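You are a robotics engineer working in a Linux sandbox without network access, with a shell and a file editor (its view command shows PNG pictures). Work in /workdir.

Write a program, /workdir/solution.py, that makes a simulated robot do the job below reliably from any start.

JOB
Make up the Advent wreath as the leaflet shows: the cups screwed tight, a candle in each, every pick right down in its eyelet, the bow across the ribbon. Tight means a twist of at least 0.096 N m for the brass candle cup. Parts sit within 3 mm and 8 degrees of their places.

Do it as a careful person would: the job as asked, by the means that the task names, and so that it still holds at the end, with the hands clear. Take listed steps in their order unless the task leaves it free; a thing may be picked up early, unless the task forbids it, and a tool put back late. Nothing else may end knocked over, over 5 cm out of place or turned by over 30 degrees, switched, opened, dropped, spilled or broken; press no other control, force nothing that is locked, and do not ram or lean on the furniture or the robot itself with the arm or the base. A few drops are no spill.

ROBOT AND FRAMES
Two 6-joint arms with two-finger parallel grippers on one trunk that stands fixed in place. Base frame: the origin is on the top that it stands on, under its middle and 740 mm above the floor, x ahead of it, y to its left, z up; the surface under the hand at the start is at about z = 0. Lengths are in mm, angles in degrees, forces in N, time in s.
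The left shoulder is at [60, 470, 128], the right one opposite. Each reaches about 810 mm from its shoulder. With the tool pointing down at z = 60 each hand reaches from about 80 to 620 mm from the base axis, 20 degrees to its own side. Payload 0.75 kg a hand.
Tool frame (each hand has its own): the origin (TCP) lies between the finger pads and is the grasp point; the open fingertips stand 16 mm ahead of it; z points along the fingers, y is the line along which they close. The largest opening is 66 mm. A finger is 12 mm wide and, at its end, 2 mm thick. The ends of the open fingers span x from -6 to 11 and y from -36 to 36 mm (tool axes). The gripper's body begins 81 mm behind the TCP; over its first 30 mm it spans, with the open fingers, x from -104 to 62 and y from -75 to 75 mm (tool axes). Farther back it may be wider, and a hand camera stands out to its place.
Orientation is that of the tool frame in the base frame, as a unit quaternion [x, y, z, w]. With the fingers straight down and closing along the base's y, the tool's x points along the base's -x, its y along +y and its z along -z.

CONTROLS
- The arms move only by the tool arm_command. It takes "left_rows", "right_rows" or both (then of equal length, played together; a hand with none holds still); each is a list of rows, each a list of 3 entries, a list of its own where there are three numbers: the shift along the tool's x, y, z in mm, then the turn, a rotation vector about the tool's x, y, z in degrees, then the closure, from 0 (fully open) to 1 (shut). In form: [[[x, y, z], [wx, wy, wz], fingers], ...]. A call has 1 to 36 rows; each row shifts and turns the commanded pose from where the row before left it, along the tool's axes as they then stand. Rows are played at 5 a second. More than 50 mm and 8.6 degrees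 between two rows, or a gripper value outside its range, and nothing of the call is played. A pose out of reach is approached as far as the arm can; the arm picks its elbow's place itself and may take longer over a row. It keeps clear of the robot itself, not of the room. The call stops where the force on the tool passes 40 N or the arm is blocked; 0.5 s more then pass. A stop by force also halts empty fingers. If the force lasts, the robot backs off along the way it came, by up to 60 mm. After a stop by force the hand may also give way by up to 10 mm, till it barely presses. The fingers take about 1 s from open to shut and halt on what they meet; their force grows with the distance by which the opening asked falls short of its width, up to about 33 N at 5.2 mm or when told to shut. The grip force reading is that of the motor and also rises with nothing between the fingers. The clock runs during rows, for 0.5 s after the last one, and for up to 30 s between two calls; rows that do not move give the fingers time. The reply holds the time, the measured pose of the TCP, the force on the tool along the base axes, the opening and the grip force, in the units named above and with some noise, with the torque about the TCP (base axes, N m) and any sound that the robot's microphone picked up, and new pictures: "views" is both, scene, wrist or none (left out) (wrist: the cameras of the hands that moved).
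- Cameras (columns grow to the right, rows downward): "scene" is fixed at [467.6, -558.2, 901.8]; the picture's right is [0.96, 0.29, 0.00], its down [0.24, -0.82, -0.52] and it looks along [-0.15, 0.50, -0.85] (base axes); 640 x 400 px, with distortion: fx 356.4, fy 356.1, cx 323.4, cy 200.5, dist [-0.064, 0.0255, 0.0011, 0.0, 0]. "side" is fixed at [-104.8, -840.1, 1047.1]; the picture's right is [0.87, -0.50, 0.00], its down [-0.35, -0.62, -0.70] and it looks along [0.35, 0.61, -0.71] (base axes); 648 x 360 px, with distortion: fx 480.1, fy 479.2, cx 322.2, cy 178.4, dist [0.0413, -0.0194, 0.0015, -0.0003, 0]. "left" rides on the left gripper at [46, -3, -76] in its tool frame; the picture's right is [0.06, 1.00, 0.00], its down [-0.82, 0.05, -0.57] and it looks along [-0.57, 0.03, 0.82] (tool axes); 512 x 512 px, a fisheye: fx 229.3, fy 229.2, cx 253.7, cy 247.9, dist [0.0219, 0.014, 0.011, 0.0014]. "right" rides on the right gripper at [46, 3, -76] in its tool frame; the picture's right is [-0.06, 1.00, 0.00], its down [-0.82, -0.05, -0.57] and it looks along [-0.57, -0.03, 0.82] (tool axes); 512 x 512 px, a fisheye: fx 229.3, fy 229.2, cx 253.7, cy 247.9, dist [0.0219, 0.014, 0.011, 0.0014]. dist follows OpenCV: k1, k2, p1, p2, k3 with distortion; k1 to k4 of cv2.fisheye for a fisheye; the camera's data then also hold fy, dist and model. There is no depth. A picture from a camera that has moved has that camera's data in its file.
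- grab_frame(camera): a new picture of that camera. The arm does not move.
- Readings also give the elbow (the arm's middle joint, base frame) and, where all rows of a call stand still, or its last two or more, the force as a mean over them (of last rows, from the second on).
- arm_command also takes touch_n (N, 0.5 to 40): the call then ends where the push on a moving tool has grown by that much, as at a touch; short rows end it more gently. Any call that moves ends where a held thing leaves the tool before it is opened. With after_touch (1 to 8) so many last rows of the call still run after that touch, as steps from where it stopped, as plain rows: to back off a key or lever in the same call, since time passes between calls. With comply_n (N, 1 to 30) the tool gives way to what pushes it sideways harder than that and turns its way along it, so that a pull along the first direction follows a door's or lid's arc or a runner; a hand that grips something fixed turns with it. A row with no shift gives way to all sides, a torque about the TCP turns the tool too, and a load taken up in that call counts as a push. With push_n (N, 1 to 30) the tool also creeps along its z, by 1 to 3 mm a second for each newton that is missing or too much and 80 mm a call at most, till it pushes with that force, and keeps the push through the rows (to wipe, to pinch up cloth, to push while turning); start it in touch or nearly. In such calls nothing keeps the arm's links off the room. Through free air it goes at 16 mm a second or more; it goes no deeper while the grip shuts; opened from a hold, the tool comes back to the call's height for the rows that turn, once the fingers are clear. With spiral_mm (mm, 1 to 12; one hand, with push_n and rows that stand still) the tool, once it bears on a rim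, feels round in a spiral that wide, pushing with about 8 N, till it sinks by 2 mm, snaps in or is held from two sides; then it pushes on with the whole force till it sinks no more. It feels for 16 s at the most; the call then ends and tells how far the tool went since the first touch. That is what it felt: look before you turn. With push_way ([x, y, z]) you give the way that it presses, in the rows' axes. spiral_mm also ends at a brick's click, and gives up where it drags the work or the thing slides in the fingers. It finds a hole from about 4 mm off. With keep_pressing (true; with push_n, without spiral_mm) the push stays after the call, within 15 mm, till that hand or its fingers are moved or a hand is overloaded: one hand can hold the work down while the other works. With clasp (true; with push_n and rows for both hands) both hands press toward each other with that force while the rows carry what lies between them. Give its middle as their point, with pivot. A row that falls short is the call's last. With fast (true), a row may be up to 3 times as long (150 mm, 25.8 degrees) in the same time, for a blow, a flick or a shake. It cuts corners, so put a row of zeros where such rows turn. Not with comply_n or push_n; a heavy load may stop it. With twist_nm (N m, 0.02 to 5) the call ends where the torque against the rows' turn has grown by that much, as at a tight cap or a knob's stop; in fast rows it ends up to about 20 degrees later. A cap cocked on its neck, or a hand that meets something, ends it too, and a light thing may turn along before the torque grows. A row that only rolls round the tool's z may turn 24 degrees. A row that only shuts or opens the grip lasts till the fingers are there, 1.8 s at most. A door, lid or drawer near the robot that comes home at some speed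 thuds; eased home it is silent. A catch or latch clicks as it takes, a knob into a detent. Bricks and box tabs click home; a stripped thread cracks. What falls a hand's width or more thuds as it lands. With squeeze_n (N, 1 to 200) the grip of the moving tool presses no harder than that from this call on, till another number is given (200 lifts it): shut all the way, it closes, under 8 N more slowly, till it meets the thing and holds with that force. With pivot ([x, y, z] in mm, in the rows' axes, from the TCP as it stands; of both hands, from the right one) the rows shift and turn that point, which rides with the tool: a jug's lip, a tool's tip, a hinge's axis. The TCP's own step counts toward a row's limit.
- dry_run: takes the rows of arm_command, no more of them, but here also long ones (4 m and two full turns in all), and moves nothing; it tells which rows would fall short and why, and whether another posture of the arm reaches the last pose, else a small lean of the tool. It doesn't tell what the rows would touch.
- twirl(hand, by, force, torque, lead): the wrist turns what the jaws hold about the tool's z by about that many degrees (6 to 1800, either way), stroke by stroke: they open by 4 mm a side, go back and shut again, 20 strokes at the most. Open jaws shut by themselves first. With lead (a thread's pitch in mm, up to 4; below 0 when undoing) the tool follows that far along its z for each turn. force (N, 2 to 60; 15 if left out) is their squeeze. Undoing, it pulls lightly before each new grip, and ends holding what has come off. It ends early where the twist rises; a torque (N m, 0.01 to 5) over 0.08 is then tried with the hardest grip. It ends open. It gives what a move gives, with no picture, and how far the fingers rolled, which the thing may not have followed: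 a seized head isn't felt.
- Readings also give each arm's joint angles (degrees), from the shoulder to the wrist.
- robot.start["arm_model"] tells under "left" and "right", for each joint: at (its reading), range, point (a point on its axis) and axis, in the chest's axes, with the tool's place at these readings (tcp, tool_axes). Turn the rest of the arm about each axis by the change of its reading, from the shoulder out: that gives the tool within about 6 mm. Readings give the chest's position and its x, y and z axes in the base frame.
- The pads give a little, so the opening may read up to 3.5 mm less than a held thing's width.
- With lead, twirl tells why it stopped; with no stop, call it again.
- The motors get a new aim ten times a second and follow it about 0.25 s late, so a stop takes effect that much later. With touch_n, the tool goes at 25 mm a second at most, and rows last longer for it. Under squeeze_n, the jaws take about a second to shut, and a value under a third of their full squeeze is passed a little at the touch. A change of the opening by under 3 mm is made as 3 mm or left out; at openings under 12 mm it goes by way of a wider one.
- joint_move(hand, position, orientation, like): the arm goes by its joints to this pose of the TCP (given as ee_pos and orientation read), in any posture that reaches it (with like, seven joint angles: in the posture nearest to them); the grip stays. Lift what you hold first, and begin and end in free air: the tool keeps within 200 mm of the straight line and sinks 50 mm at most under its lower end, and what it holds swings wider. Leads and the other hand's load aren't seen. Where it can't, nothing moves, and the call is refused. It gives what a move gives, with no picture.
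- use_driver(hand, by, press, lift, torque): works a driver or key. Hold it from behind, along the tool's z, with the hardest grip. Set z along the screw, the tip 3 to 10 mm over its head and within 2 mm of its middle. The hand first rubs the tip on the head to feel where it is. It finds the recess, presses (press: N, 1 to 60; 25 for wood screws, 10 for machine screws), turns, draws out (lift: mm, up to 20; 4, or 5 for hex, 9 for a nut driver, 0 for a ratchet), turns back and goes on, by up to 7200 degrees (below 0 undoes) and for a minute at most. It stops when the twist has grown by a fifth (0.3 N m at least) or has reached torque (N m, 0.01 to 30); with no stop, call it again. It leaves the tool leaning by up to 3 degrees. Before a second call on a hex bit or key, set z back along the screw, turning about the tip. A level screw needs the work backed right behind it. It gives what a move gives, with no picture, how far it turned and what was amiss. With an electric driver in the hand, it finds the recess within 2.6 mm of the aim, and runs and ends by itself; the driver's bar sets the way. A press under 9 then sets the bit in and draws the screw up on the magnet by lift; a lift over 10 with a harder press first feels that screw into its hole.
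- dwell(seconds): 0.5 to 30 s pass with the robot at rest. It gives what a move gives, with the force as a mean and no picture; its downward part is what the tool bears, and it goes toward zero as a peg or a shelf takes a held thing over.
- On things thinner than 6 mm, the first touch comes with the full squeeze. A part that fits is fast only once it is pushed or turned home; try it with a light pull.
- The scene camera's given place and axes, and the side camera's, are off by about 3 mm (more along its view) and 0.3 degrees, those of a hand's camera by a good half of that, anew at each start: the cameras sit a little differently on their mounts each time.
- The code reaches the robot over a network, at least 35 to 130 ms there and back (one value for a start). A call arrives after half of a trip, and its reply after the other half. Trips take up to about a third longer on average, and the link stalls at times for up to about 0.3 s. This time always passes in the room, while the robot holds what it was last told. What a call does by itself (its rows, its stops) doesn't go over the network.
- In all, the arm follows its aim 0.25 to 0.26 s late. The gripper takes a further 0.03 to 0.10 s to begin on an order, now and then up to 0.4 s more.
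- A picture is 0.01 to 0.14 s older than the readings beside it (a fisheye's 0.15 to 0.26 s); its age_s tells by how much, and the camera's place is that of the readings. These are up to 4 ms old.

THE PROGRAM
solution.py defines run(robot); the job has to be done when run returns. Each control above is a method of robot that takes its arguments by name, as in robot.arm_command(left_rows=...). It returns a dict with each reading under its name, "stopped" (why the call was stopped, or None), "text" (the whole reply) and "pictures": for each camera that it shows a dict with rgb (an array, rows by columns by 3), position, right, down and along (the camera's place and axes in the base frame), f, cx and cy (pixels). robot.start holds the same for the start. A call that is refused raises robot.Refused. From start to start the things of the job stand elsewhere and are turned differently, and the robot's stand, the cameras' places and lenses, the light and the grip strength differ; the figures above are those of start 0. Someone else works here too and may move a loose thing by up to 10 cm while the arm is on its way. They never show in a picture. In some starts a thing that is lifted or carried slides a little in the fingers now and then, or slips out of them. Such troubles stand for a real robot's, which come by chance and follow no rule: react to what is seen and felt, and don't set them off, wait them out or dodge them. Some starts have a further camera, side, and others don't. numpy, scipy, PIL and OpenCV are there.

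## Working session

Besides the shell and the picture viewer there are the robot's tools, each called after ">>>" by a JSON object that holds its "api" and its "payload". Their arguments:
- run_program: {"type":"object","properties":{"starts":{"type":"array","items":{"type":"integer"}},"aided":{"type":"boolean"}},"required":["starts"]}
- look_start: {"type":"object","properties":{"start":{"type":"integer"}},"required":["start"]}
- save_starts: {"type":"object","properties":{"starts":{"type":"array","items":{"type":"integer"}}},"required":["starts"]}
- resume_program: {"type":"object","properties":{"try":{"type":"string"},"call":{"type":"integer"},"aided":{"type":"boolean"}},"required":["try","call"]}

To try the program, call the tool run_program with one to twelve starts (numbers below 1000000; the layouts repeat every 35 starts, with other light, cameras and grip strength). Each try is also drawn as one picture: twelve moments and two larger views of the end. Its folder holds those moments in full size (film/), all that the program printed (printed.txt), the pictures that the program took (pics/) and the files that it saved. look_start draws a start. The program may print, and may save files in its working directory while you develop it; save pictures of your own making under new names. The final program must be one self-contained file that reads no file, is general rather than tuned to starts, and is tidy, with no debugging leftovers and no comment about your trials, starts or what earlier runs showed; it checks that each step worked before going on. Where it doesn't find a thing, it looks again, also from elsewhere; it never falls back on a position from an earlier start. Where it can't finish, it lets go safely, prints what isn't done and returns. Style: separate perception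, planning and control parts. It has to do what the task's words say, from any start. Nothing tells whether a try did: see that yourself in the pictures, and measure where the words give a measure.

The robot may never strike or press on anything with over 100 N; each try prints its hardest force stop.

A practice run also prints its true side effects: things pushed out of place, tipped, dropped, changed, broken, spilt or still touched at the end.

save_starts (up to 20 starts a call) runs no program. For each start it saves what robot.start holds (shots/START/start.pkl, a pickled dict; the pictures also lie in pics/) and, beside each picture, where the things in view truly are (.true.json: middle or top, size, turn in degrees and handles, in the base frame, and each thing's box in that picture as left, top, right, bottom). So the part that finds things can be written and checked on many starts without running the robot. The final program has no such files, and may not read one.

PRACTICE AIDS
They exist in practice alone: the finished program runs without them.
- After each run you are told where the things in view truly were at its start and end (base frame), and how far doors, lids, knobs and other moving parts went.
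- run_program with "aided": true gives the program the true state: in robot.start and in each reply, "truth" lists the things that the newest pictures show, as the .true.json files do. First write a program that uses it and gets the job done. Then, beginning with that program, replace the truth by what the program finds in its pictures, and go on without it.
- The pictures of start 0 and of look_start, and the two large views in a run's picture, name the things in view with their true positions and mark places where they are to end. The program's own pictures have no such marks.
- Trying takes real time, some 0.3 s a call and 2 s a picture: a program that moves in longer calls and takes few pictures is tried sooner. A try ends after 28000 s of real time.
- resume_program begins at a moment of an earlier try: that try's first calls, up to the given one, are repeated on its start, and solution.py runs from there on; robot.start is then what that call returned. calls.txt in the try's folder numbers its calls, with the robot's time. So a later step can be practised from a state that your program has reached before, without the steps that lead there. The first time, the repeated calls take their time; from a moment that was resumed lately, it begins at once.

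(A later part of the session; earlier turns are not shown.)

```bash
cd /workdir && cat src/p00_head.py src/p10_geometry.py src/p20_model.py src/p30_view.py
```

```text
"""Make up the Advent wreath: cups, pine cones, gold baubles, red baubles, bow, candles.

Lengths are in mm, angles in radians, poses are 4 x 4 matrices in the base frame.
"""
import itertools

import cv2
import numpy as np
from scipy.optimize import least_squares
from scipy.spatial.transform import Rotation

# ======================================================================================
# Geometry
# ======================================================================================

DEG = np.pi / 180
X, Y, UP = np.eye(3)


def unit(v):
    v = np.asarray(v, float)
    return v / np.maximum(np.linalg.norm(v, axis=-1, keepdims=True), 1e-9)


def cross(a, b):
    return np.array([a[1] * b[2] - a[2] * b[1], a[2] * b[0] - a[0] * b[2], a[0] * b[1] - a[1] * b[0]])


def norm(v):
    return float(np.linalg.norm(v))


def wrap(angle):
    return (angle + np.pi) % (2 * np.pi) - np.pi


def between(a, b):
    """Angle between two directions."""
    return float(np.arccos(np.clip(unit(a) @ unit(b), -1, 1)))


def level(angle):
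    """Horizontal direction of that bearing."""
    return np.array([np.cos(angle), np.sin(angle), 0.0])


def bearing(v):
    return float(np.arctan2(v[1], v[0]))


def turn(vector):
    """Rotation matrix of a rotation vector."""
    return cv2.Rodrigues(np.asarray(vector, float))[0]


def turn_vector(rotation):
    return Rotation.from_matrix(rotation).as_rotvec()


def swing(a, b):
    """Shortest rotation that takes direction a to direction b."""
    axis = cross(a, b)
    return turn(unit(axis if norm(axis) > 1e-9 else cross(a, (0.6, 0.64, 0.48))) * between(a, b))


def frame(position, rotation=None):
    pose = np.eye(4)
    pose[:3, 3] = position
    if rotation is not None:
        pose[:3, :3] = rotation
    return pose


def axes(z, x):
    """Rotation with that z axis and its x axis nearest to the given one."""
    z = unit(z)
    y = unit(cross(z, x))
    return np.column_stack([cross(y, z), y, z])


def inverse(pose):
    return frame(-pose[:3, :3].T @ pose[:3, 3], pose[:3, :3].T)


def place(pose, points):
    return np.asarray(points, float) @ pose[:3, :3].T + pose[:3, 3]


def shifted(pose, shift):
    return frame(pose[:3, 3] + shift, pose[:3, :3])


def nudged(pose, step):
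    """The pose shifted by step[:3] and turned about its own origin by step[3:], in base axes."""
    return frame(pose[:3, 3] + step[:3], turn(step[3:]) @ pose[:3, :3])


def difference(start, end):
    return np.r_[end[:3, 3] - start[:3, 3], turn_vector(end[:3, :3] @ start[:3, :3].T)]


class Lens:
    """Projection of a fisheye camera."""

    def __init__(self, picture):
        self.focal = np.array([picture["f"], picture["fy"]])
        self.centre = np.array([picture["cx"], picture["cy"]])
        self.k = np.array(picture["dist"], float)

    def _stretch(self, angle):
        a2 = angle * angle
        return 1 + a2 * (self.k[0] + a2 * (self.k[1] + a2 * (self.k[2] + a2 * self.k[3])))

    def pixels(self, points):
        radius = np.hypot(points[..., 0], points[..., 1]) + 1e-9
        angle = np.arctan2(radius, points[..., 2])
        return points[..., :2] * (angle * self._stretch(angle) / radius)[..., None] * self.focal + self.centre

    def rays(self, pixels):
        flat = (np.asarray(pixels, float) - self.centre) / self.focal
        radius = np.linalg.norm(flat, axis=-1) + 1e-9
        angle = radius
        for _ in range(10):
            angle = radius / self._stretch(angle)
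        return np.concatenate([flat * (np.sin(angle) / radius)[..., None], np.cos(angle)[..., None]], -1)


class Kinematics:
    """One arm's chain of six joints, with the errors of its encoders and of its camera's mount."""

    JOINTS = [0, 1, 3, 4, 5, 6]
    # Joint offsets, sag of four joints for each N m of weight, camera shift, camera turn.
    ERROR_SPREAD = np.r_[np.array([1.5, 1.5, 1.5, 3, 3, 3, 0.06, 0.15, 0.5, 0.5]) * DEG, [2.0] * 3, [0.2 * DEG] * 3]

    def __init__(self, start, name):
        model = start["arm_model"][name]
        chest = frame(start["chest position"])
        self.home = np.radians(model["at"])[self.JOINTS]
        self.limits = np.radians(model["range"])[self.JOINTS]
        self.points = place(chest, model["point"])[self.JOINTS]
        self.axes = unit(model["axis"])[self.JOINTS]
        self.tool = chest @ frame(model["tcp"], Rotation.from_matrix(np.transpose(model["tool_axes"])).as_matrix())
        self.shoulder = self.points[1]
        picture = start["pictures"][name]
        view = np.column_stack([picture["right"], picture["down"], picture["along"]])
        self.nominal_mount = inverse(self.tool) @ frame(picture["position"], Rotation.from_matrix(view).as_matrix())
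        self.lens = Lens(picture)
        self.errors = np.zeros(len(self.ERROR_SPREAD))

    def chain(self, q):
        """Tool pose, joint axes and joint points at the joint angles q."""
        rotation, shift = np.eye(3), np.zeros(3)
        joint_axes, joint_points = np.empty((6, 3)), np.empty((6, 3))
        for j, angle in enumerate(q - self.home):
            joint_axes[j], joint_points[j] = rotation @ self.axes[j], rotation @ self.points[j] + shift
            rotation = rotation @ turn(self.axes[j] * angle)
            shift = joint_points[j] - rotation @ self.points[j]
        return frame(shift, rotation) @ self.tool, joint_axes, joint_points

    def forward(self, q):
        return self.chain(q)[0]

    def jacobian(self, q):
        tool, joint_axes, joint_points = self.chain(q)
        return np.vstack([np.cross(joint_axes, tool[:3, 3] - joint_points).T, joint_axes.T])

    def weight_torques(self, q):
        tool, joint_axes, points = self.chain(q)
        hand = 0.55 * points[4] + 0.45 * tool[:3, 3] - 15 * tool[:3, 0]
        links = ((1, 0.8, (points[1] + points[2]) / 2), (3, 0.7, (points[2] + points[4]) / 2), (5, 0.75, hand))
        torques = np.zeros(6)
        for last, mass, centre in links:
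            lever = centre - points[:last + 1]
            axis = joint_axes[:last + 1]
            torques[:last + 1] -= 9.81e-3 * mass * (axis[:, 0] * lever[:, 1] - axis[:, 1] * lever[:, 0])
        return torques

    def joint_errors(self, torques, errors=None):
        errors = self.errors if errors is None else errors
        return errors[:6] + np.r_[0, errors[6:10], 0] * torques

    def mount(self, errors=None):
        errors = self.errors if errors is None else errors
        return nudged(self.nominal_mount, errors[10:16])

    def solve(self, pose, near=None):
        """Joint angles, elbow up, that give the pose; None if it is out of reach or range."""
        upper, fore = self.points[2] - self.shoulder, self.points[4] - self.points[2]
        reach = place(pose @ inverse(self.tool), self.points[4]) - self.shoulder
        a, b, d = norm(upper), norm(fore), norm(reach)
        if not abs(a - b) + 1 < d < a + b - 1:
            return None
        outward = level(bearing(upper + fore))
        rise = np.arctan2(reach[2], np.hypot(*reach[:2]))
        lift = [rise + np.arccos((a * a + d * d - b * b) / (2 * a * d)) - np.arctan2(upper[2], upper @ outward),
                rise - np.arccos((b * b + d * d - a * a) / (2 * b * d)) - np.arctan2(fore[2], fore @ outward)]
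        raising = np.sign(self.axes[1:3] @ cross(outward, UP))
        arm = np.array([wrap(bearing(reach) - bearing(outward)) * np.sign(self.axes[0, 2]),
                        lift[0] * raising[0], (lift[1] - lift[0]) * raising[1]])
        carried = turn(self.axes[0] * arm[0]) @ turn(self.axes[1] * arm[1]) @ turn(self.axes[2] * arm[2])
        roll, pitch, spin = self.axes[3:]
        bend = np.arctan2(cross(roll, spin) @ pitch, roll @ spin)
        basis = np.column_stack([roll, pitch, cross(roll, pitch)])
        m = basis.T @ carried.T @ pose[:3, :3] @ self.tool[:3, :3].T @ turn(pitch * bend) @ basis
        side = 1 if m[2, 0] < 0 else -1  # of the wrist's two postures, the one with less roll in the forearm
        if near is not None and abs(near[4]) > 15 * DEG and abs(m[1, 0]) > 0.25:
            side = np.sign(bend * near[4])
        wrist = np.array([np.arctan2(side * m[1, 0], -side * m[2, 0]), side * np.arccos(np.clip(m[0, 0], -1, 1)) - bend,
                          np.arctan2(side * m[0, 1], side * m[0, 2])])
        q = wrap(self.home + np.r_[arm, wrist])
        if near is not None:
            q = near + wrap(q - near)
        return q if np.all((q > self.limits[:, 0]) & (q < self.limits[:, 1])) else None

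    def margin(self, q):
        """Smallest distance of a joint from its limits, from a straight elbow or from a straight wrist."""
        return min(np.min(q - self.limits[:, 0]), np.min(self.limits[:, 1] - q), q[2] - 22 * DEG, abs(q[4]) - 12 * DEG)


# ======================================================================================
# What the leaflet and the parts look like
# ======================================================================================

MAT_Z = 12.0
RING_Z = 45.0
RING_RADIUS = 95.0
# Bearings from the ribbon: four discs with a stud each, then seven eyelets.
SEAT_ANGLES = np.array([45, 135, 225, 315, 0, 75, 105, 165, 195, 255, 285]) * DEG
SEAT_RADII = np.array([14.5] * 4 + [8.3] * 7)


def seat_points(ring):
    """The seats' middles for a ring given as x, y and the ribbon's bearing."""
    angles = SEAT_ANGLES + ring[2]
    return np.column_stack([ring[0] + RING_RADIUS * np.cos(angles), ring[1] + RING_RADIUS * np.sin(angles),
                            np.full(len(angles), RING_Z)])


# ======================================================================================
# Perception: pictures
# ======================================================================================

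def ramp(values, middle, width):
    return np.clip((values - middle) / width, -1, 1)


class View:
    """A hand camera's picture with the arm's state at that moment."""

    def __init__(self, kin, picture, reading, opening, balance):
        self.kin, self.reading, self.opening = kin, reading, opening
        self.torques = kin.weight_torques(reading)
        self.rgb = cv2.GaussianBlur(picture["rgb"].astype(np.float32), (0, 0), 0.7) * balance
        logs = np.log(self.rgb + 8)
        self.warmth, self.yellowness = logs[..., 0] - logs[..., 1], logs[..., 1] - logs[..., 2]
        self.hidden = self._own_gripper()
        self.update()

    def _own_gripper(self):
        dark = (cv2.GaussianBlur(self.rgb.max(2), (0, 0), 2) < 75) & (cv2.GaussianBlur(self.warmth, (0, 0), 2) > -0.08)
        dark = cv2.dilate(cv2.morphologyEx(dark.astype(np.uint8), cv2.MORPH_OPEN, np.ones((13, 13))), np.ones((5, 5)))
        rows, columns = np.indices(dark.shape)
        dark[np.hypot(columns - self.kin.lens.centre[0], rows - self.kin.lens.centre[1]) > 250] = 1
        return dark

    def camera(self, errors=None):
        return self.kin.forward(self.reading + self.kin.joint_errors(self.torques, errors)) @ self.kin.mount(errors)

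    def update(self):
        self.pose = self.camera()

    def project(self, points, pose=None):
        pose = self.pose if pose is None else pose
        return self.kin.lens.pixels((np.asarray(points) - pose[:3, 3]) @ pose[:3, :3])

    def rays(self, pixels):
        return self.kin.lens.rays(pixels) @ self.pose[:3, :3].T

    def on_plane(self, pixels, z):
        rays = self.rays(pixels)
        return self.pose[:3, 3] + rays * ((z - self.pose[2, 3]) / np.minimum(rays[..., 2:], -1e-3))

    def evidence(self, kind):
        """For each pixel, from -1 to 1, how much it looks like that kind of surface; 0 where hidden."""
        if kind == "fitting":
            score = ramp(self.warmth, -0.08, 0.14)
        elif kind == "green":
            score = ramp(-self.warmth, 0.12, 0.1)
        elif kind == "red":
            score = ramp(self.warmth - self.yellowness, 0.4, 0.25)
        return np.where(self.hidden, 0, score).astype(np.float32)

    def sample(self, image, pixels):
        pixels = pixels.astype(np.float32)
        return cv2.remap(image, pixels[..., 0], pixels[..., 1], cv2.INTER_LINEAR)

    def from_above(self, image, middle, cells, size, z):
        """The image laid onto a level plane: a grid of x (rows) by y (columns) round the middle."""
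        steps = np.arange(-cells, cells + 1) * size
        x, y = np.meshgrid(middle[0] + steps, middle[1] + steps, indexing="ij")
        return self.sample(image, self.project(np.stack([x, y, np.full_like(x, z)], -1)))


def white_balance(rgb):
    """Gains that give the blue-grey work mat its usual colour."""
    pixels = cv2.GaussianBlur(rgb.astype(np.float32), (0, 0), 2)[::3, ::3].reshape(-1, 3)
    pixels = pixels[(pixels.min(1) > 60) & (pixels.max(1) < 1.35 * pixels.min(1))]
    blueness = pixels[:, 2] / pixels[:, 0]
    mat = np.median(pixels[blueness > np.percentile(blueness, 95) - 0.06], axis=0)
    return (np.array([0.93, 1.0, 1.08]) * mat[1] / mat).astype(np.float32)


# ======================================================================================
# Perception: the ring
# ======================================================================================

def band_kernel(inside, outside, size):
    """Filter that answers 1 where a band of radii is positive and the bands round it are negative."""
    cells = int(outside[-1][1] / size) + 1
    radius = np.hypot(*np.mgrid[-cells:cells + 1, -cells:cells + 1]) * size
    within = (radius >= inside[0]) & (radius < inside[1])
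    around = sum((radius >= a) & (radius < b) for a, b in outside)
    return (within / within.sum() - around / around.sum()).astype(np.float32) / 2


def find_ring_middle(views):
    """Rough middle of the green ring, or None."""
    middle, cells, size = (350.0, 0.0), 110, 4.0
    green = sum(view.from_above(view.evidence("green"), middle, cells, size, 40) for view in views) / len(views)
    answer = cv2.filter2D(green, -1, band_kernel((72, 120), ((0, 45), (145, 165)), size), borderType=cv2.BORDER_CONSTANT)
    best = np.unravel_index(answer.argmax(), answer.shape)
    return np.array(middle) + (np.array(best) - cells) * size if answer.max() > 0.15 else None


def match_ring(view, ring, seats, slack, turns, scales=(1.0,)):
    """Best match of the free seats and the ribbon near a guess: score, ring and scale."""
    size = 1.5
    reach, cells = int(slack / size), int((slack + 122 * max(scales)) / size) + 2
    fittings = view.from_above(view.evidence("fitting"), ring, cells, size, RING_Z)
    answers = []
    for radius in (14, 8):
        answer = np.maximum(cv2.filter2D(fittings, -1, band_kernel((0, radius), ((radius + 1, radius + 5),), size)), 0) ** 2
        answers.append(cv2.GaussianBlur(cv2.dilate(answer, np.ones((3, 3))), (0, 0), 1.2))
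    red = 0.4 * cv2.blur(np.maximum(view.from_above(view.evidence("red"), ring, cells, size, RING_Z), 0), (7, 7))
    marks = [(answers[int(k >= 4)], RING_RADIUS, SEAT_ANGLES[k]) for k in seats] + [(red, r, 0.0) for r in (80, 110)]
    best = (-1.0, ring, 1.0)
    for angle, scale in itertools.product(ring[2] + np.asarray(turns), scales):
        total = 0
        for answer, radius, offset in marks:
            i, j = np.round(cells + scale * radius * level(angle + offset)[:2] / size).astype(int)
            total = total + answer[i - reach:i + reach + 1, j - reach:j + reach + 1]
        if total.max() > best[0]:
            shift = (np.array(np.unravel_index(total.argmax(), total.shape)) - reach) * size
            best = (float(total.max()), np.r_[ring[:2] + shift, angle], scale)
    return best


def measure_seat(view, fittings, point, radius):
    """Pixel of the middle of a round fitting that lies within some mm of the point, or None."""
    spokes = np.array([level(a) for a in np.arange(32) * np.pi / 16])
    radii = radius + np.arange(-4, 4.01, 0.25)
    design = np.column_stack([spokes[:, :2], np.ones(32)])
    point = np.array(point)
    for _ in range(3):
        pixels = view.project(point + spokes[:, None] * radii[None, :, None])
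        profiles = view.sample(fittings, pixels)
        sums = np.cumsum(profiles, axis=1)
        last = np.minimum(sums.argmax(1), len(radii) - 2)
        good = (2 * sums.max(1) - sums[:, -1] > 8) & (last > 1) & (last < len(radii) - 3) & (profiles != 0).all(1)
        if good.sum() < 10:
            return None
        before, after = profiles[np.arange(32), last], profiles[np.arange(32), last + 1]
        edges = radii[last] + 0.25 * np.clip(before / np.maximum(before - after, 1e-3), 0, 1) - radius
        weights = good.astype(float)
        for _ in range(6):
            fit = np.linalg.solve((design.T * weights) @ design + np.diag([0.01, 0.01, 0.5]), (design.T * weights) @ edges)
            weights = good / (1 + ((edges - design @ fit) / 0.4) ** 2)
        point[:2] += fit[:2]
    return view.project(point) if weights.sum() > 15 and abs(fit[2]) < 2 else None


def measure_seats(view, ring, seats, scale=1.0):
    """Pixels of those seats that are seen clearly near the guess."""
    fittings, found = view.evidence("fitting"), {}
    points = seat_points(ring)
    points[:, :2] = ring[:2] + scale * (points[:, :2] - ring[:2])
    for k in seats:
        pixel = measure_seat(view, fittings, points[k], SEAT_RADII[k] * scale)
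        if pixel is not None:
            found[k] = pixel
    return found


def calibrate(sightings, ring):
    """Fit the arms' errors and the ring's place to sightings of its seats; returns the ring and the misfit."""
    kins = list({id(view.kin): view.kin for view, _ in sightings}.values())
    count = len(Kinematics.ERROR_SPREAD)

    def misfit(values):
        points = seat_points(values[:3] * (1, 1, DEG))
        errors = {id(kin): values[3 + i * count:3 + (i + 1) * count] * kin.ERROR_SPREAD for i, kin in enumerate(kins)}
        gaps = [view.project(points[list(found)], view.camera(errors[id(view.kin)])) - list(found.values())
                for view, found in sightings]
        return np.r_[np.concatenate(gaps).ravel() / 1.2, values[3:]]

    guess = np.concatenate([ring / (1, 1, DEG)] + [kin.errors / kin.ERROR_SPREAD for kin in kins])
    fit = least_squares(misfit, guess, loss="soft_l1", max_nfev=25, ftol=1e-4, diff_step=None)
    for i, kin in enumerate(kins):
        kin.errors = fit.x[3 + i * count:3 + (i + 1) * count] * kin.ERROR_SPREAD
    for view, _ in sightings:
        view.update()
    return fit.x[:3] * (1, 1, DEG), 1.2 * float(np.sqrt(np.mean(fit.fun[:-count * len(kins)] ** 2)))
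```

```bash
cd /workdir && cat src/p60_control.py src/p70_cell.py devhooks.py build.py dev.py
```

```text
# ======================================================================================
# Control
# ======================================================================================

class Trouble(Exception):
    """A step did not work."""


class Hand:
    """Moves one arm through true poses, making up for its encoder errors and its joints' friction.

    A joint only follows once its command leads by the width of a dead band. That width and the
    command's bias are tracked for each joint and are added to every row.
    """

    OPEN = 66.0
    STIFFNESS = np.array([43.0, 290.0, 300.0, 10.0, 37.0, 10.4])  # N m per radian
    DEAD_BAND = np.array([0.31, 0.26, 0.53, 0.13, 0.13, 0.3]) * DEG
    DEAD_BAND_PER_LOAD = np.array([0, 0.07, 0, 0, 0, 0]) * DEG

    def __init__(self, robot, name):
        self.robot, self.name = robot, name
        self.kin = Kinematics(robot.start, name)
        self.closure = 0.0
        self.read(robot.start)
        self.lead = np.column_stack([np.zeros(6), self.DEAD_BAND])
        self.lead_spread = np.tile(np.diag([0.3 * DEG, 0.06 * DEG]) ** 2, (6, 1, 1))
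        self.lose_aim()

    def read(self, reply):
        angles = np.radians(reply[self.name + "_joint angles"])[Kinematics.JOINTS]
        gap = np.array(reply[self.name + "_ee_pos"]) - self.kin.forward(angles)[:3, 3]
        angles[:3] += np.clip(np.linalg.lstsq(self.kin.jacobian(angles)[:3, :3], gap, rcond=0.05)[0], -0.05 * DEG, 0.05 * DEG)
        self.reading = angles
        self.torques = self.kin.weight_torques(angles)
        self.opening = reply[self.name + "_opening"]
        self.force = np.array(reply.get(self.name + "_mean force", reply[self.name + "_force"]))
        self.reply = reply

    @property
    def q(self):
        return self.reading + self.kin.joint_errors(self.torques)

    @property
    def pose(self):
        return self.kin.forward(self.q)

    def _rows(self, aims):
        """Rows that lead the commanded pose through these joint angles."""
        rows, last, before = [], self.kin.forward(self.aim), self.aim
        for aim in aims:
            whole = difference(last, self.kin.forward(aim))
            parts = int(max(norm(whole[:3]) / 46, norm(whole[3:]) / (8.2 * DEG))) + 1
            for k in range(1, parts + 1):
                angles = before + (aim - before) * k / parts
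                pose = self.kin.forward(angles)
                step = inverse(last) @ pose
                rows.append((angles, [step[:3, 3].tolist(), (turn_vector(step[:3, :3]) / DEG).tolist(), self.closure]))
                last = pose
            before = aim
        return rows

    def command(self, aims, **options):
        """Play the aims; returns why the robot stopped, or None."""
        rows = self._rows(aims)
        for first in range(0, len(rows), 36):
            batch = rows[first:first + 36]
            self.read(self.robot.arm_command(**{self.name + "_rows": [row for _, row in batch]}, **options))
            self.aim = batch[-1][0]
            if self.reply["stopped"]:
                self.lose_aim()
                return self.reply["stopped"]
        return None

    def lose_aim(self):
        """Take up the command again from the readings, after a call that has changed it."""
        self.aim = self.reading - self.torques / self.STIFFNESS
        self.heading = np.zeros(6)
        self.lead[:, 0] = 0
        self.lead_spread[:, 0, :] = self.lead_spread[:, :, 0] = 0
        self.lead_spread[:, 0, 0] = (0.5 * DEG) ** 2

    def renew_aim(self):
        """In free air: set the command to a known pose where the hand is."""
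        self.lose_aim()
        pose = self.kin.forward(self.aim)
        self.read(self.robot.joint_move(hand=self.name, position=pose[:3, 3].tolist(), like=self.reply[self.name + "_joint angles"],
                                        orientation=Rotation.from_matrix(pose[:3, :3]).as_quat().tolist()))

    def _lead(self, torques):
        """How far the command must lead the joints, under their weight and in their present heading."""
        width = self.lead[:, 1] + self.DEAD_BAND_PER_LOAD * np.abs(torques)
        return self.lead[:, 0] - torques / self.STIFFNESS + self.heading * width

    def follow(self, path, free=True, rest=1, push=None, **options):
        """Go through a list of true joint angles, adding a push if given. In free air the leads are measured."""
        start = last = self.reading
        aims = []
        for q in path:
            torques = self.kin.weight_torques(q)
            target = q - self.kin.joint_errors(torques)
            moving = np.abs(target - last) > 0.05 * DEG
            self.heading, last = np.where(moving, np.sign(target - last), self.heading), np.where(moving, target, last)
            aims.append(last + self._lead(torques))
            if push is not None:
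                aims[-1] += self.kin.jacobian(q)[:3].T @ push / 1000 / self.STIFFNESS
        stopped = self.command(aims + aims[-1:] * rest, **options)
        if free and not stopped:
            self._learn(start)
        return stopped

    def _learn(self, start):
        travel = min(norm(self.reading - start), 1.0)
        surprises = self.aim - self.reading - self._lead(self.torques)
        for j, surprise in enumerate(surprises):
            spread = self.lead_spread[j]
            spread += np.diag([0.12 * DEG, 0.004 * DEG]) ** 2 + np.diag([0.15 * DEG, 0.02 * DEG]) ** 2 * travel
            h = np.array([1.0, self.heading[j]])
            if abs(self.reading[j] - start[j]) > 0.07 * DEG and self.heading[j] or surprise * self.heading[j] > 0:
                gain = spread @ h / (h @ spread @ h + (0.05 * DEG) ** 2)
                self.lead[j] += gain * surprise
                self.lead[j, 1] = np.clip(self.lead[j, 1], 0.5 * self.DEAD_BAND[j], 2 * self.DEAD_BAND[j])
                spread -= np.outer(gain, h @ spread)

    def line(self, goal, step=25.0):
        """Joint angles along a straight line to the goal."""
        start, q, path = self.pose, self.q, []
        whole = difference(start, goal)
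        count = int(max(norm(whole[:3]) / step, norm(whole[3:]) / (7 * DEG))) + 1
        for k in range(1, count + 1):
            q = self.kin.solve(nudged(start, whole * k / count), q)
            if q is None:
                raise Trouble(f"the {self.name} arm cannot reach that far")
            path.append(q)
        return path

    def arc(self, goal, step=35.0):
        """Joint angles along a straight line in joint space."""
        start = self.q
        length = sum(norm(a[:3, 3] - b[:3, 3]) for a, b in itertools.pairwise(
            [self.kin.forward(start + (goal - start) * k / 4) for k in range(5)]))
        count = int(max(length / step, np.abs(goal - start).max() / (7 * DEG))) + 1
        return [start + (goal - start) * k / count for k in range(1, count + 1)]

    def settle(self, goal, within=0.7, tries=3):
        """Correct until the tool is at the goal; returns the distance left."""
        for _ in range(tries):
            gap = difference(self.pose, goal)
            if norm(gap[:3]) < within and norm(gap[3:]) < 0.6 * DEG:
                break
            self.follow(self.line(goal))
        return norm(difference(self.pose, goal)[:3])

    def grip(self, opening, rows=1, **options):
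        self.closure = float(np.clip(1 - opening / self.OPEN, 0, 1))
        self.command([self.aim] * rows, **options)
        return self.opening

class Cell:
    """The two hands, their cameras and what they know of the ring."""

    def __init__(self, robot):
        self.robot = robot
        self.left, self.right = Hand(robot, "left"), Hand(robot, "right")
        self.balance = {name: white_balance(robot.start["pictures"][name]["rgb"]) for name in ("left", "right")}
        self.ring = None
        self.sightings = []

    def view(self, hand, picture=None):
        picture = picture or self.robot.grab_frame(camera=hand.name)["pictures"][hand.name]
        return View(hand.kin, picture, hand.reading, hand.opening, self.balance[hand.name])

    def sight_ring(self, view, turns):
        seats = range(len(SEAT_ANGLES))
        score, ring, scale = match_ring(view, self.ring, seats, 54, turns, np.arange(0.85, 1.16, 0.03))
        found = measure_seats(view, ring, seats, scale) if score > 1.8 else {}
        if len(found) < 3:
            return False
        self.ring[2] = ring[2] if not self.sightings else self.ring[2]
        self.sightings.append((view, found))
        self.ring, _ = calibrate(self.sightings, self.ring)
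        self.sightings[-1] = (view, measure_seats(view, self.ring, seats) or found)
        return True

    def calibrate(self):
        views = [self.view(hand, self.robot.start["pictures"][hand.name]) for hand in (self.left, self.right)]
        self.ring = np.r_[find_ring_middle(views), 0.0]
        for hand in (self.left, self.right):
            hand.renew_aim()
        for view in views:
            self.sight_ring(view, np.arange(0, 360, 2) * DEG if not self.sightings else np.arange(-12, 13, 2) * DEG)
        self.park(self.left)
        for hand in (self.right, self.left):
            outward = unit(np.r_[self.ring[:2] - hand.kin.shoulder[:2], 0])
            far = norm(self.ring[:2] - hand.kin.shoulder[:2])
            for back, z, pitch, lean, roll in ((10, 170, 0, 0, 0), (50, 125, 0, 0, 70), (10, 120, 35, 0, 0),
                                               (50, 125, 0, 0, -70), (40, 130, 10, 25, 0), (40, 130, 10, -25, 0)):
                spot = hand.kin.shoulder + outward * min(far - back, 545 + 200 * np.sin(pitch * DEG))
                rotation = turn(outward * lean * DEG) @ turn(cross(outward, UP) * pitch * DEG) @ axes(-UP, -outward) @ turn(UP * roll * DEG)
                q = hand.kin.solve(frame((*spot[:2], z), rotation))
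                hand.follow(hand.arc(q), rest=2)
                ok = self.sight_ring(self.view(hand), np.arange(-8, 9, 2) * DEG)
                log(hand.name, ok, len(self.sightings[-1][1]), self.ring[:2], self.ring[2] / DEG, (hand.q - q) / DEG)
            self.park(hand)
        self.ring, misfit = calibrate(self.sightings, self.ring)
        log('misfit', misfit, self.ring, *[np.r_[h.kin.errors[:10] / DEG, h.kin.errors[10:13]] for h in (self.left, self.right)])

    def park(self, hand):
        side = np.sign(hand.kin.shoulder[1])
        hand.follow(hand.arc(hand.kin.solve(frame((300, 330 * side, 220), axes(-UP, (-1, 0.6 * side, 0))))))

import sys,pickle,time; sys.path.insert(0,'/workdir')
from dev import Rec
np.set_printoptions(precision=2,suppress=True,linewidth=200)
def log(*a):
    with open('dev.txt','a') as f: print(*a,file=f)
def down(p,yaw=0,pitch=0,roll=0):
    return frame(p,turn(UP*yaw*DEG)@turn(-Y*pitch*DEG)@np.diag([-1.,1,-1])@turn(UP*roll*DEG))
import os
def aided_cell(robot):
    """calibrated cell, cached by start; the ring is tied to the truth"""
    r=Rec(robot); c=Cell(r); st=robot.start
    key='/workdir/cache/%d_%d_%d.pkl'%(st['pictures']['left']['rgb'].astype(int).sum()//100000,st['left_ee_pos'][0],st['right_ee_pos'][1])
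    if os.path.exists(key):
        c.ring,c.left.kin.errors,c.right.kin.errors=pickle.load(open(key,'rb')); c.left.renew_aim(); c.right.renew_aim(); c.park(c.left); c.park(c.right)
    else:
        c.calibrate()
        pickle.dump((c.ring,c.left.kin.errors,c.right.kin.errors),open(key,'wb'))
    c.truth=st['truth']; c.off=np.r_[c.ring[:2]-things(c,'fir ring')[0]['centre'][:2],0]; log('off',c.off)
    return r,c
def things(c,name): return [t for t in c.truth if name in t['name']]
def goto(h,g,step=35): h.follow(h.arc(h.kin.solve(g,h.q),step))
def outward(h,p): return bearing(np.array(p[:2])-h.kin.shoulder[:2])/DEG
def state(h,tag=''):
    log(h.robot.n,tag,h.name[0],h.pose[:3,3],'F',h.force,'T',h.reply[h.name+'_ft_torque'],'op',h.opening,h.reply[h.name+'_grasp_force'],h.reply['stopped'])
def extra(h):
    log('   >>',' | '.join(l for l in h.reply['text'].split('\n') if not l.startswith(('left_','right_','chest','time_s'))))
def snap(c,h,tag=''):
    v=c.view(h); log(h.robot.n,'pic',h.name,tag)
    with open('views.pkl','ab') as f: pickle.dump((h.robot.n,h.name,tag,v.pose,c.left.pose,c.right.pose),f)
    return v
def look_from(c,h,target,pitch,dist=110,yaw=None,tag=''):
    """camera looks at the target through its upper, free field"""
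    yaw=outward(h,target) if yaw is None else yaw
    g=down([0,0,0],yaw,pitch); cam=g@h.kin.mount()
    ray=cam[:3,:3]@unit([0,-.35,1]); g=shifted(g,np.array(target)-ray*dist-cam[:3,3])
    goto(h,g); h.follow([h.q],rest=1); return snap(c,h,tag)

def truth_now(c,h,name):
    return [t for t in c.robot.grab_frame(camera=h.name)['truth'] if name in t['name']]
def nearest(c,h,name,p):
    T=truth_now(c,h,name); return min(T,key=lambda t:norm(np.array(t['centre'])[:2]-p[:2]))

def tr(c,h,name,p=None):
    T=truth_now(c,h,name)
    if p is not None and T: T=[min(T,key=lambda t:norm(np.array(t['centre'])[:2]+c.off[:2]-p[:2]))]
    log('   true',name,[(np.array(t['centre'])+c.off,t['yaw'],t['tilt'],t['foot_top_z']) for t in T])
    return np.array(T[0]['centre'])+c.off if T else None
def resumed_cell(robot,run):
    import glob
    st=pickle.load(open(glob.glob(f'/workdir/runs/{run}*/log.pkl')[0],'rb'))[3]
    for p in st['pictures'].values(): p['rgb']=cv2.imdecode(p['rgb'],1)
    now=robot.start; r=Rec(robot); r.start=st; c=Cell(r)
    key='/workdir/cache/%d_%d_%d.pkl'%(st['pictures']['left']['rgb'].astype(int).sum()//100000,st['left_ee_pos'][0],st['right_ee_pos'][1])
    c.ring,c.left.kin.errors,c.right.kin.errors=pickle.load(open(key,'rb'))
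    for h in (c.left,c.right): h.read(now); h.lose_aim()
    c.truth=st['truth']; c.off=np.r_[c.ring[:2]-things(c,'fir ring')[0]['centre'][:2],0]
    return r,c
import glob,sys
def source(): return ''.join(open(f).read() for f in sorted(glob.glob('/workdir/src/p*.py')))
if __name__=='__main__':
    s=source()
    if len(sys.argv)>1:   # experiment: library + dev hooks + experiment file
        s+='\n'+open('/workdir/devhooks.py').read()+'\n'+open(sys.argv[1]).read()
    open('/workdir/solution.py','w').write(s.rstrip()+'\n')
    compile(s,'solution.py','exec')
import numpy as np, os, pickle, time, cv2
from scipy.spatial.transform import Rotation as Rot
np.set_printoptions(precision=2,suppress=True,linewidth=160)
DOWN=np.diag([-1.,1.,-1.])
def R_of(yaw=0,pitch=0,roll=0):
    return (Rot.from_euler('z',yaw,degrees=True)*Rot.from_euler('y',-pitch,degrees=True)).as_matrix()@DOWN@Rot.from_euler('z',roll,degrees=True).as_matrix()
class Rec:
    """records every call"""
    def __init__(s,robot):
        s._r=robot; s.start=robot.start; s.Refused=robot.Refused; s.n=0; s._save('start',{},robot.start); s.last=robot.start
    def _save(s,name,kw,d):
        e=dict(d)
        if d.get('pictures'):
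            e['pictures']={k:{**v,'rgb':cv2.imencode('.png',v['rgb'])[1]} for k,v in d['pictures'].items()}
        with open('log.pkl','ab') as f: pickle.dump((s.n,name,kw,e),f)
    def __getattr__(s,name):
        def f(**kw):
            d=getattr(s._r,name)(**kw); s.n+=1; s._save(name,kw,d)
            if 'left_ee_pos' in d: s.last=d
            return d
        return f
def load(run):
    import glob
    p=glob.glob(f'/workdir/runs/{run}*/log.pkl')[0]; out=[]
    with open(p,'rb') as f:
        while True:
            try: n,name,kw,e=pickle.load(f)
            except EOFError: break
            for k,v in (e.get('pictures') or {}).items(): v['rgb']=cv2.imdecode(v['rgb'],1)
            out.append((n,name,kw,e))
    return out
class Arm:
    def __init__(s,robot,h): s.r=robot; s.h=h; s.g=0
    def pose(s):
        d=s.r.last; return np.array(d[s.h+'_ee_pos'],float),Rot.from_quat(d[s.h+'_orientation']).as_matrix()
    def rows(s,rows,**kw):
        return s.r.arm_command(**{s.h+'_rows':rows},**kw)
    def show(s,tag=''):
        d=s.r.last; h=s.h
        print(s.r.n,tag,h,d['time_s'],d[h+'_ee_pos'],'F',d[h+'_force'],'T',d[h+'_ft_torque'],'op',d[h+'_opening'],d[h+'_grasp_force'],d['stopped'])
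    def rel(s,dp,g=None,n=1,hold=1,**kw):
        if g is not None: s.g=g
        p0,R0=s.pose()
        return s.rows([[list(R0.T@np.array(dp,float)/n),[0,0,0],s.g]]*n+[[[0,0,0],[0,0,0],s.g]]*hold,**kw)
    def move(s,p,R,g=None,step=25,hold=1,quiet=False,**kw):
        if g is not None: s.g=g
        g=s.g
        p0,R0=s.pose(); p=np.array(p,float)
        rv=Rot.from_matrix(R0.T@R).as_rotvec(degrees=True)
        n=int(max(1,np.ceil(np.linalg.norm(p-p0)/step),np.ceil(np.linalg.norm(rv)/7)))
        rows=[]
        for i in range(n):
            Ri=R0@Rot.from_rotvec(rv*i/n,degrees=True).as_matrix()
            rows.append([list(Ri.T@(p-p0)/n),list(rv/n),g])
        rows+=[[[0,0,0],[0,0,0],g]]*hold
        d=s.rows(rows,**kw)
        p1,R1=s.pose()
        if not quiet: print(s.r.n,s.h,'err',(p1-p).round(1),Rot.from_matrix(R.T@R1).as_rotvec(degrees=True).round(1),d['stopped'],d[s.h+'_force'],d['time_s'])
        return d
```

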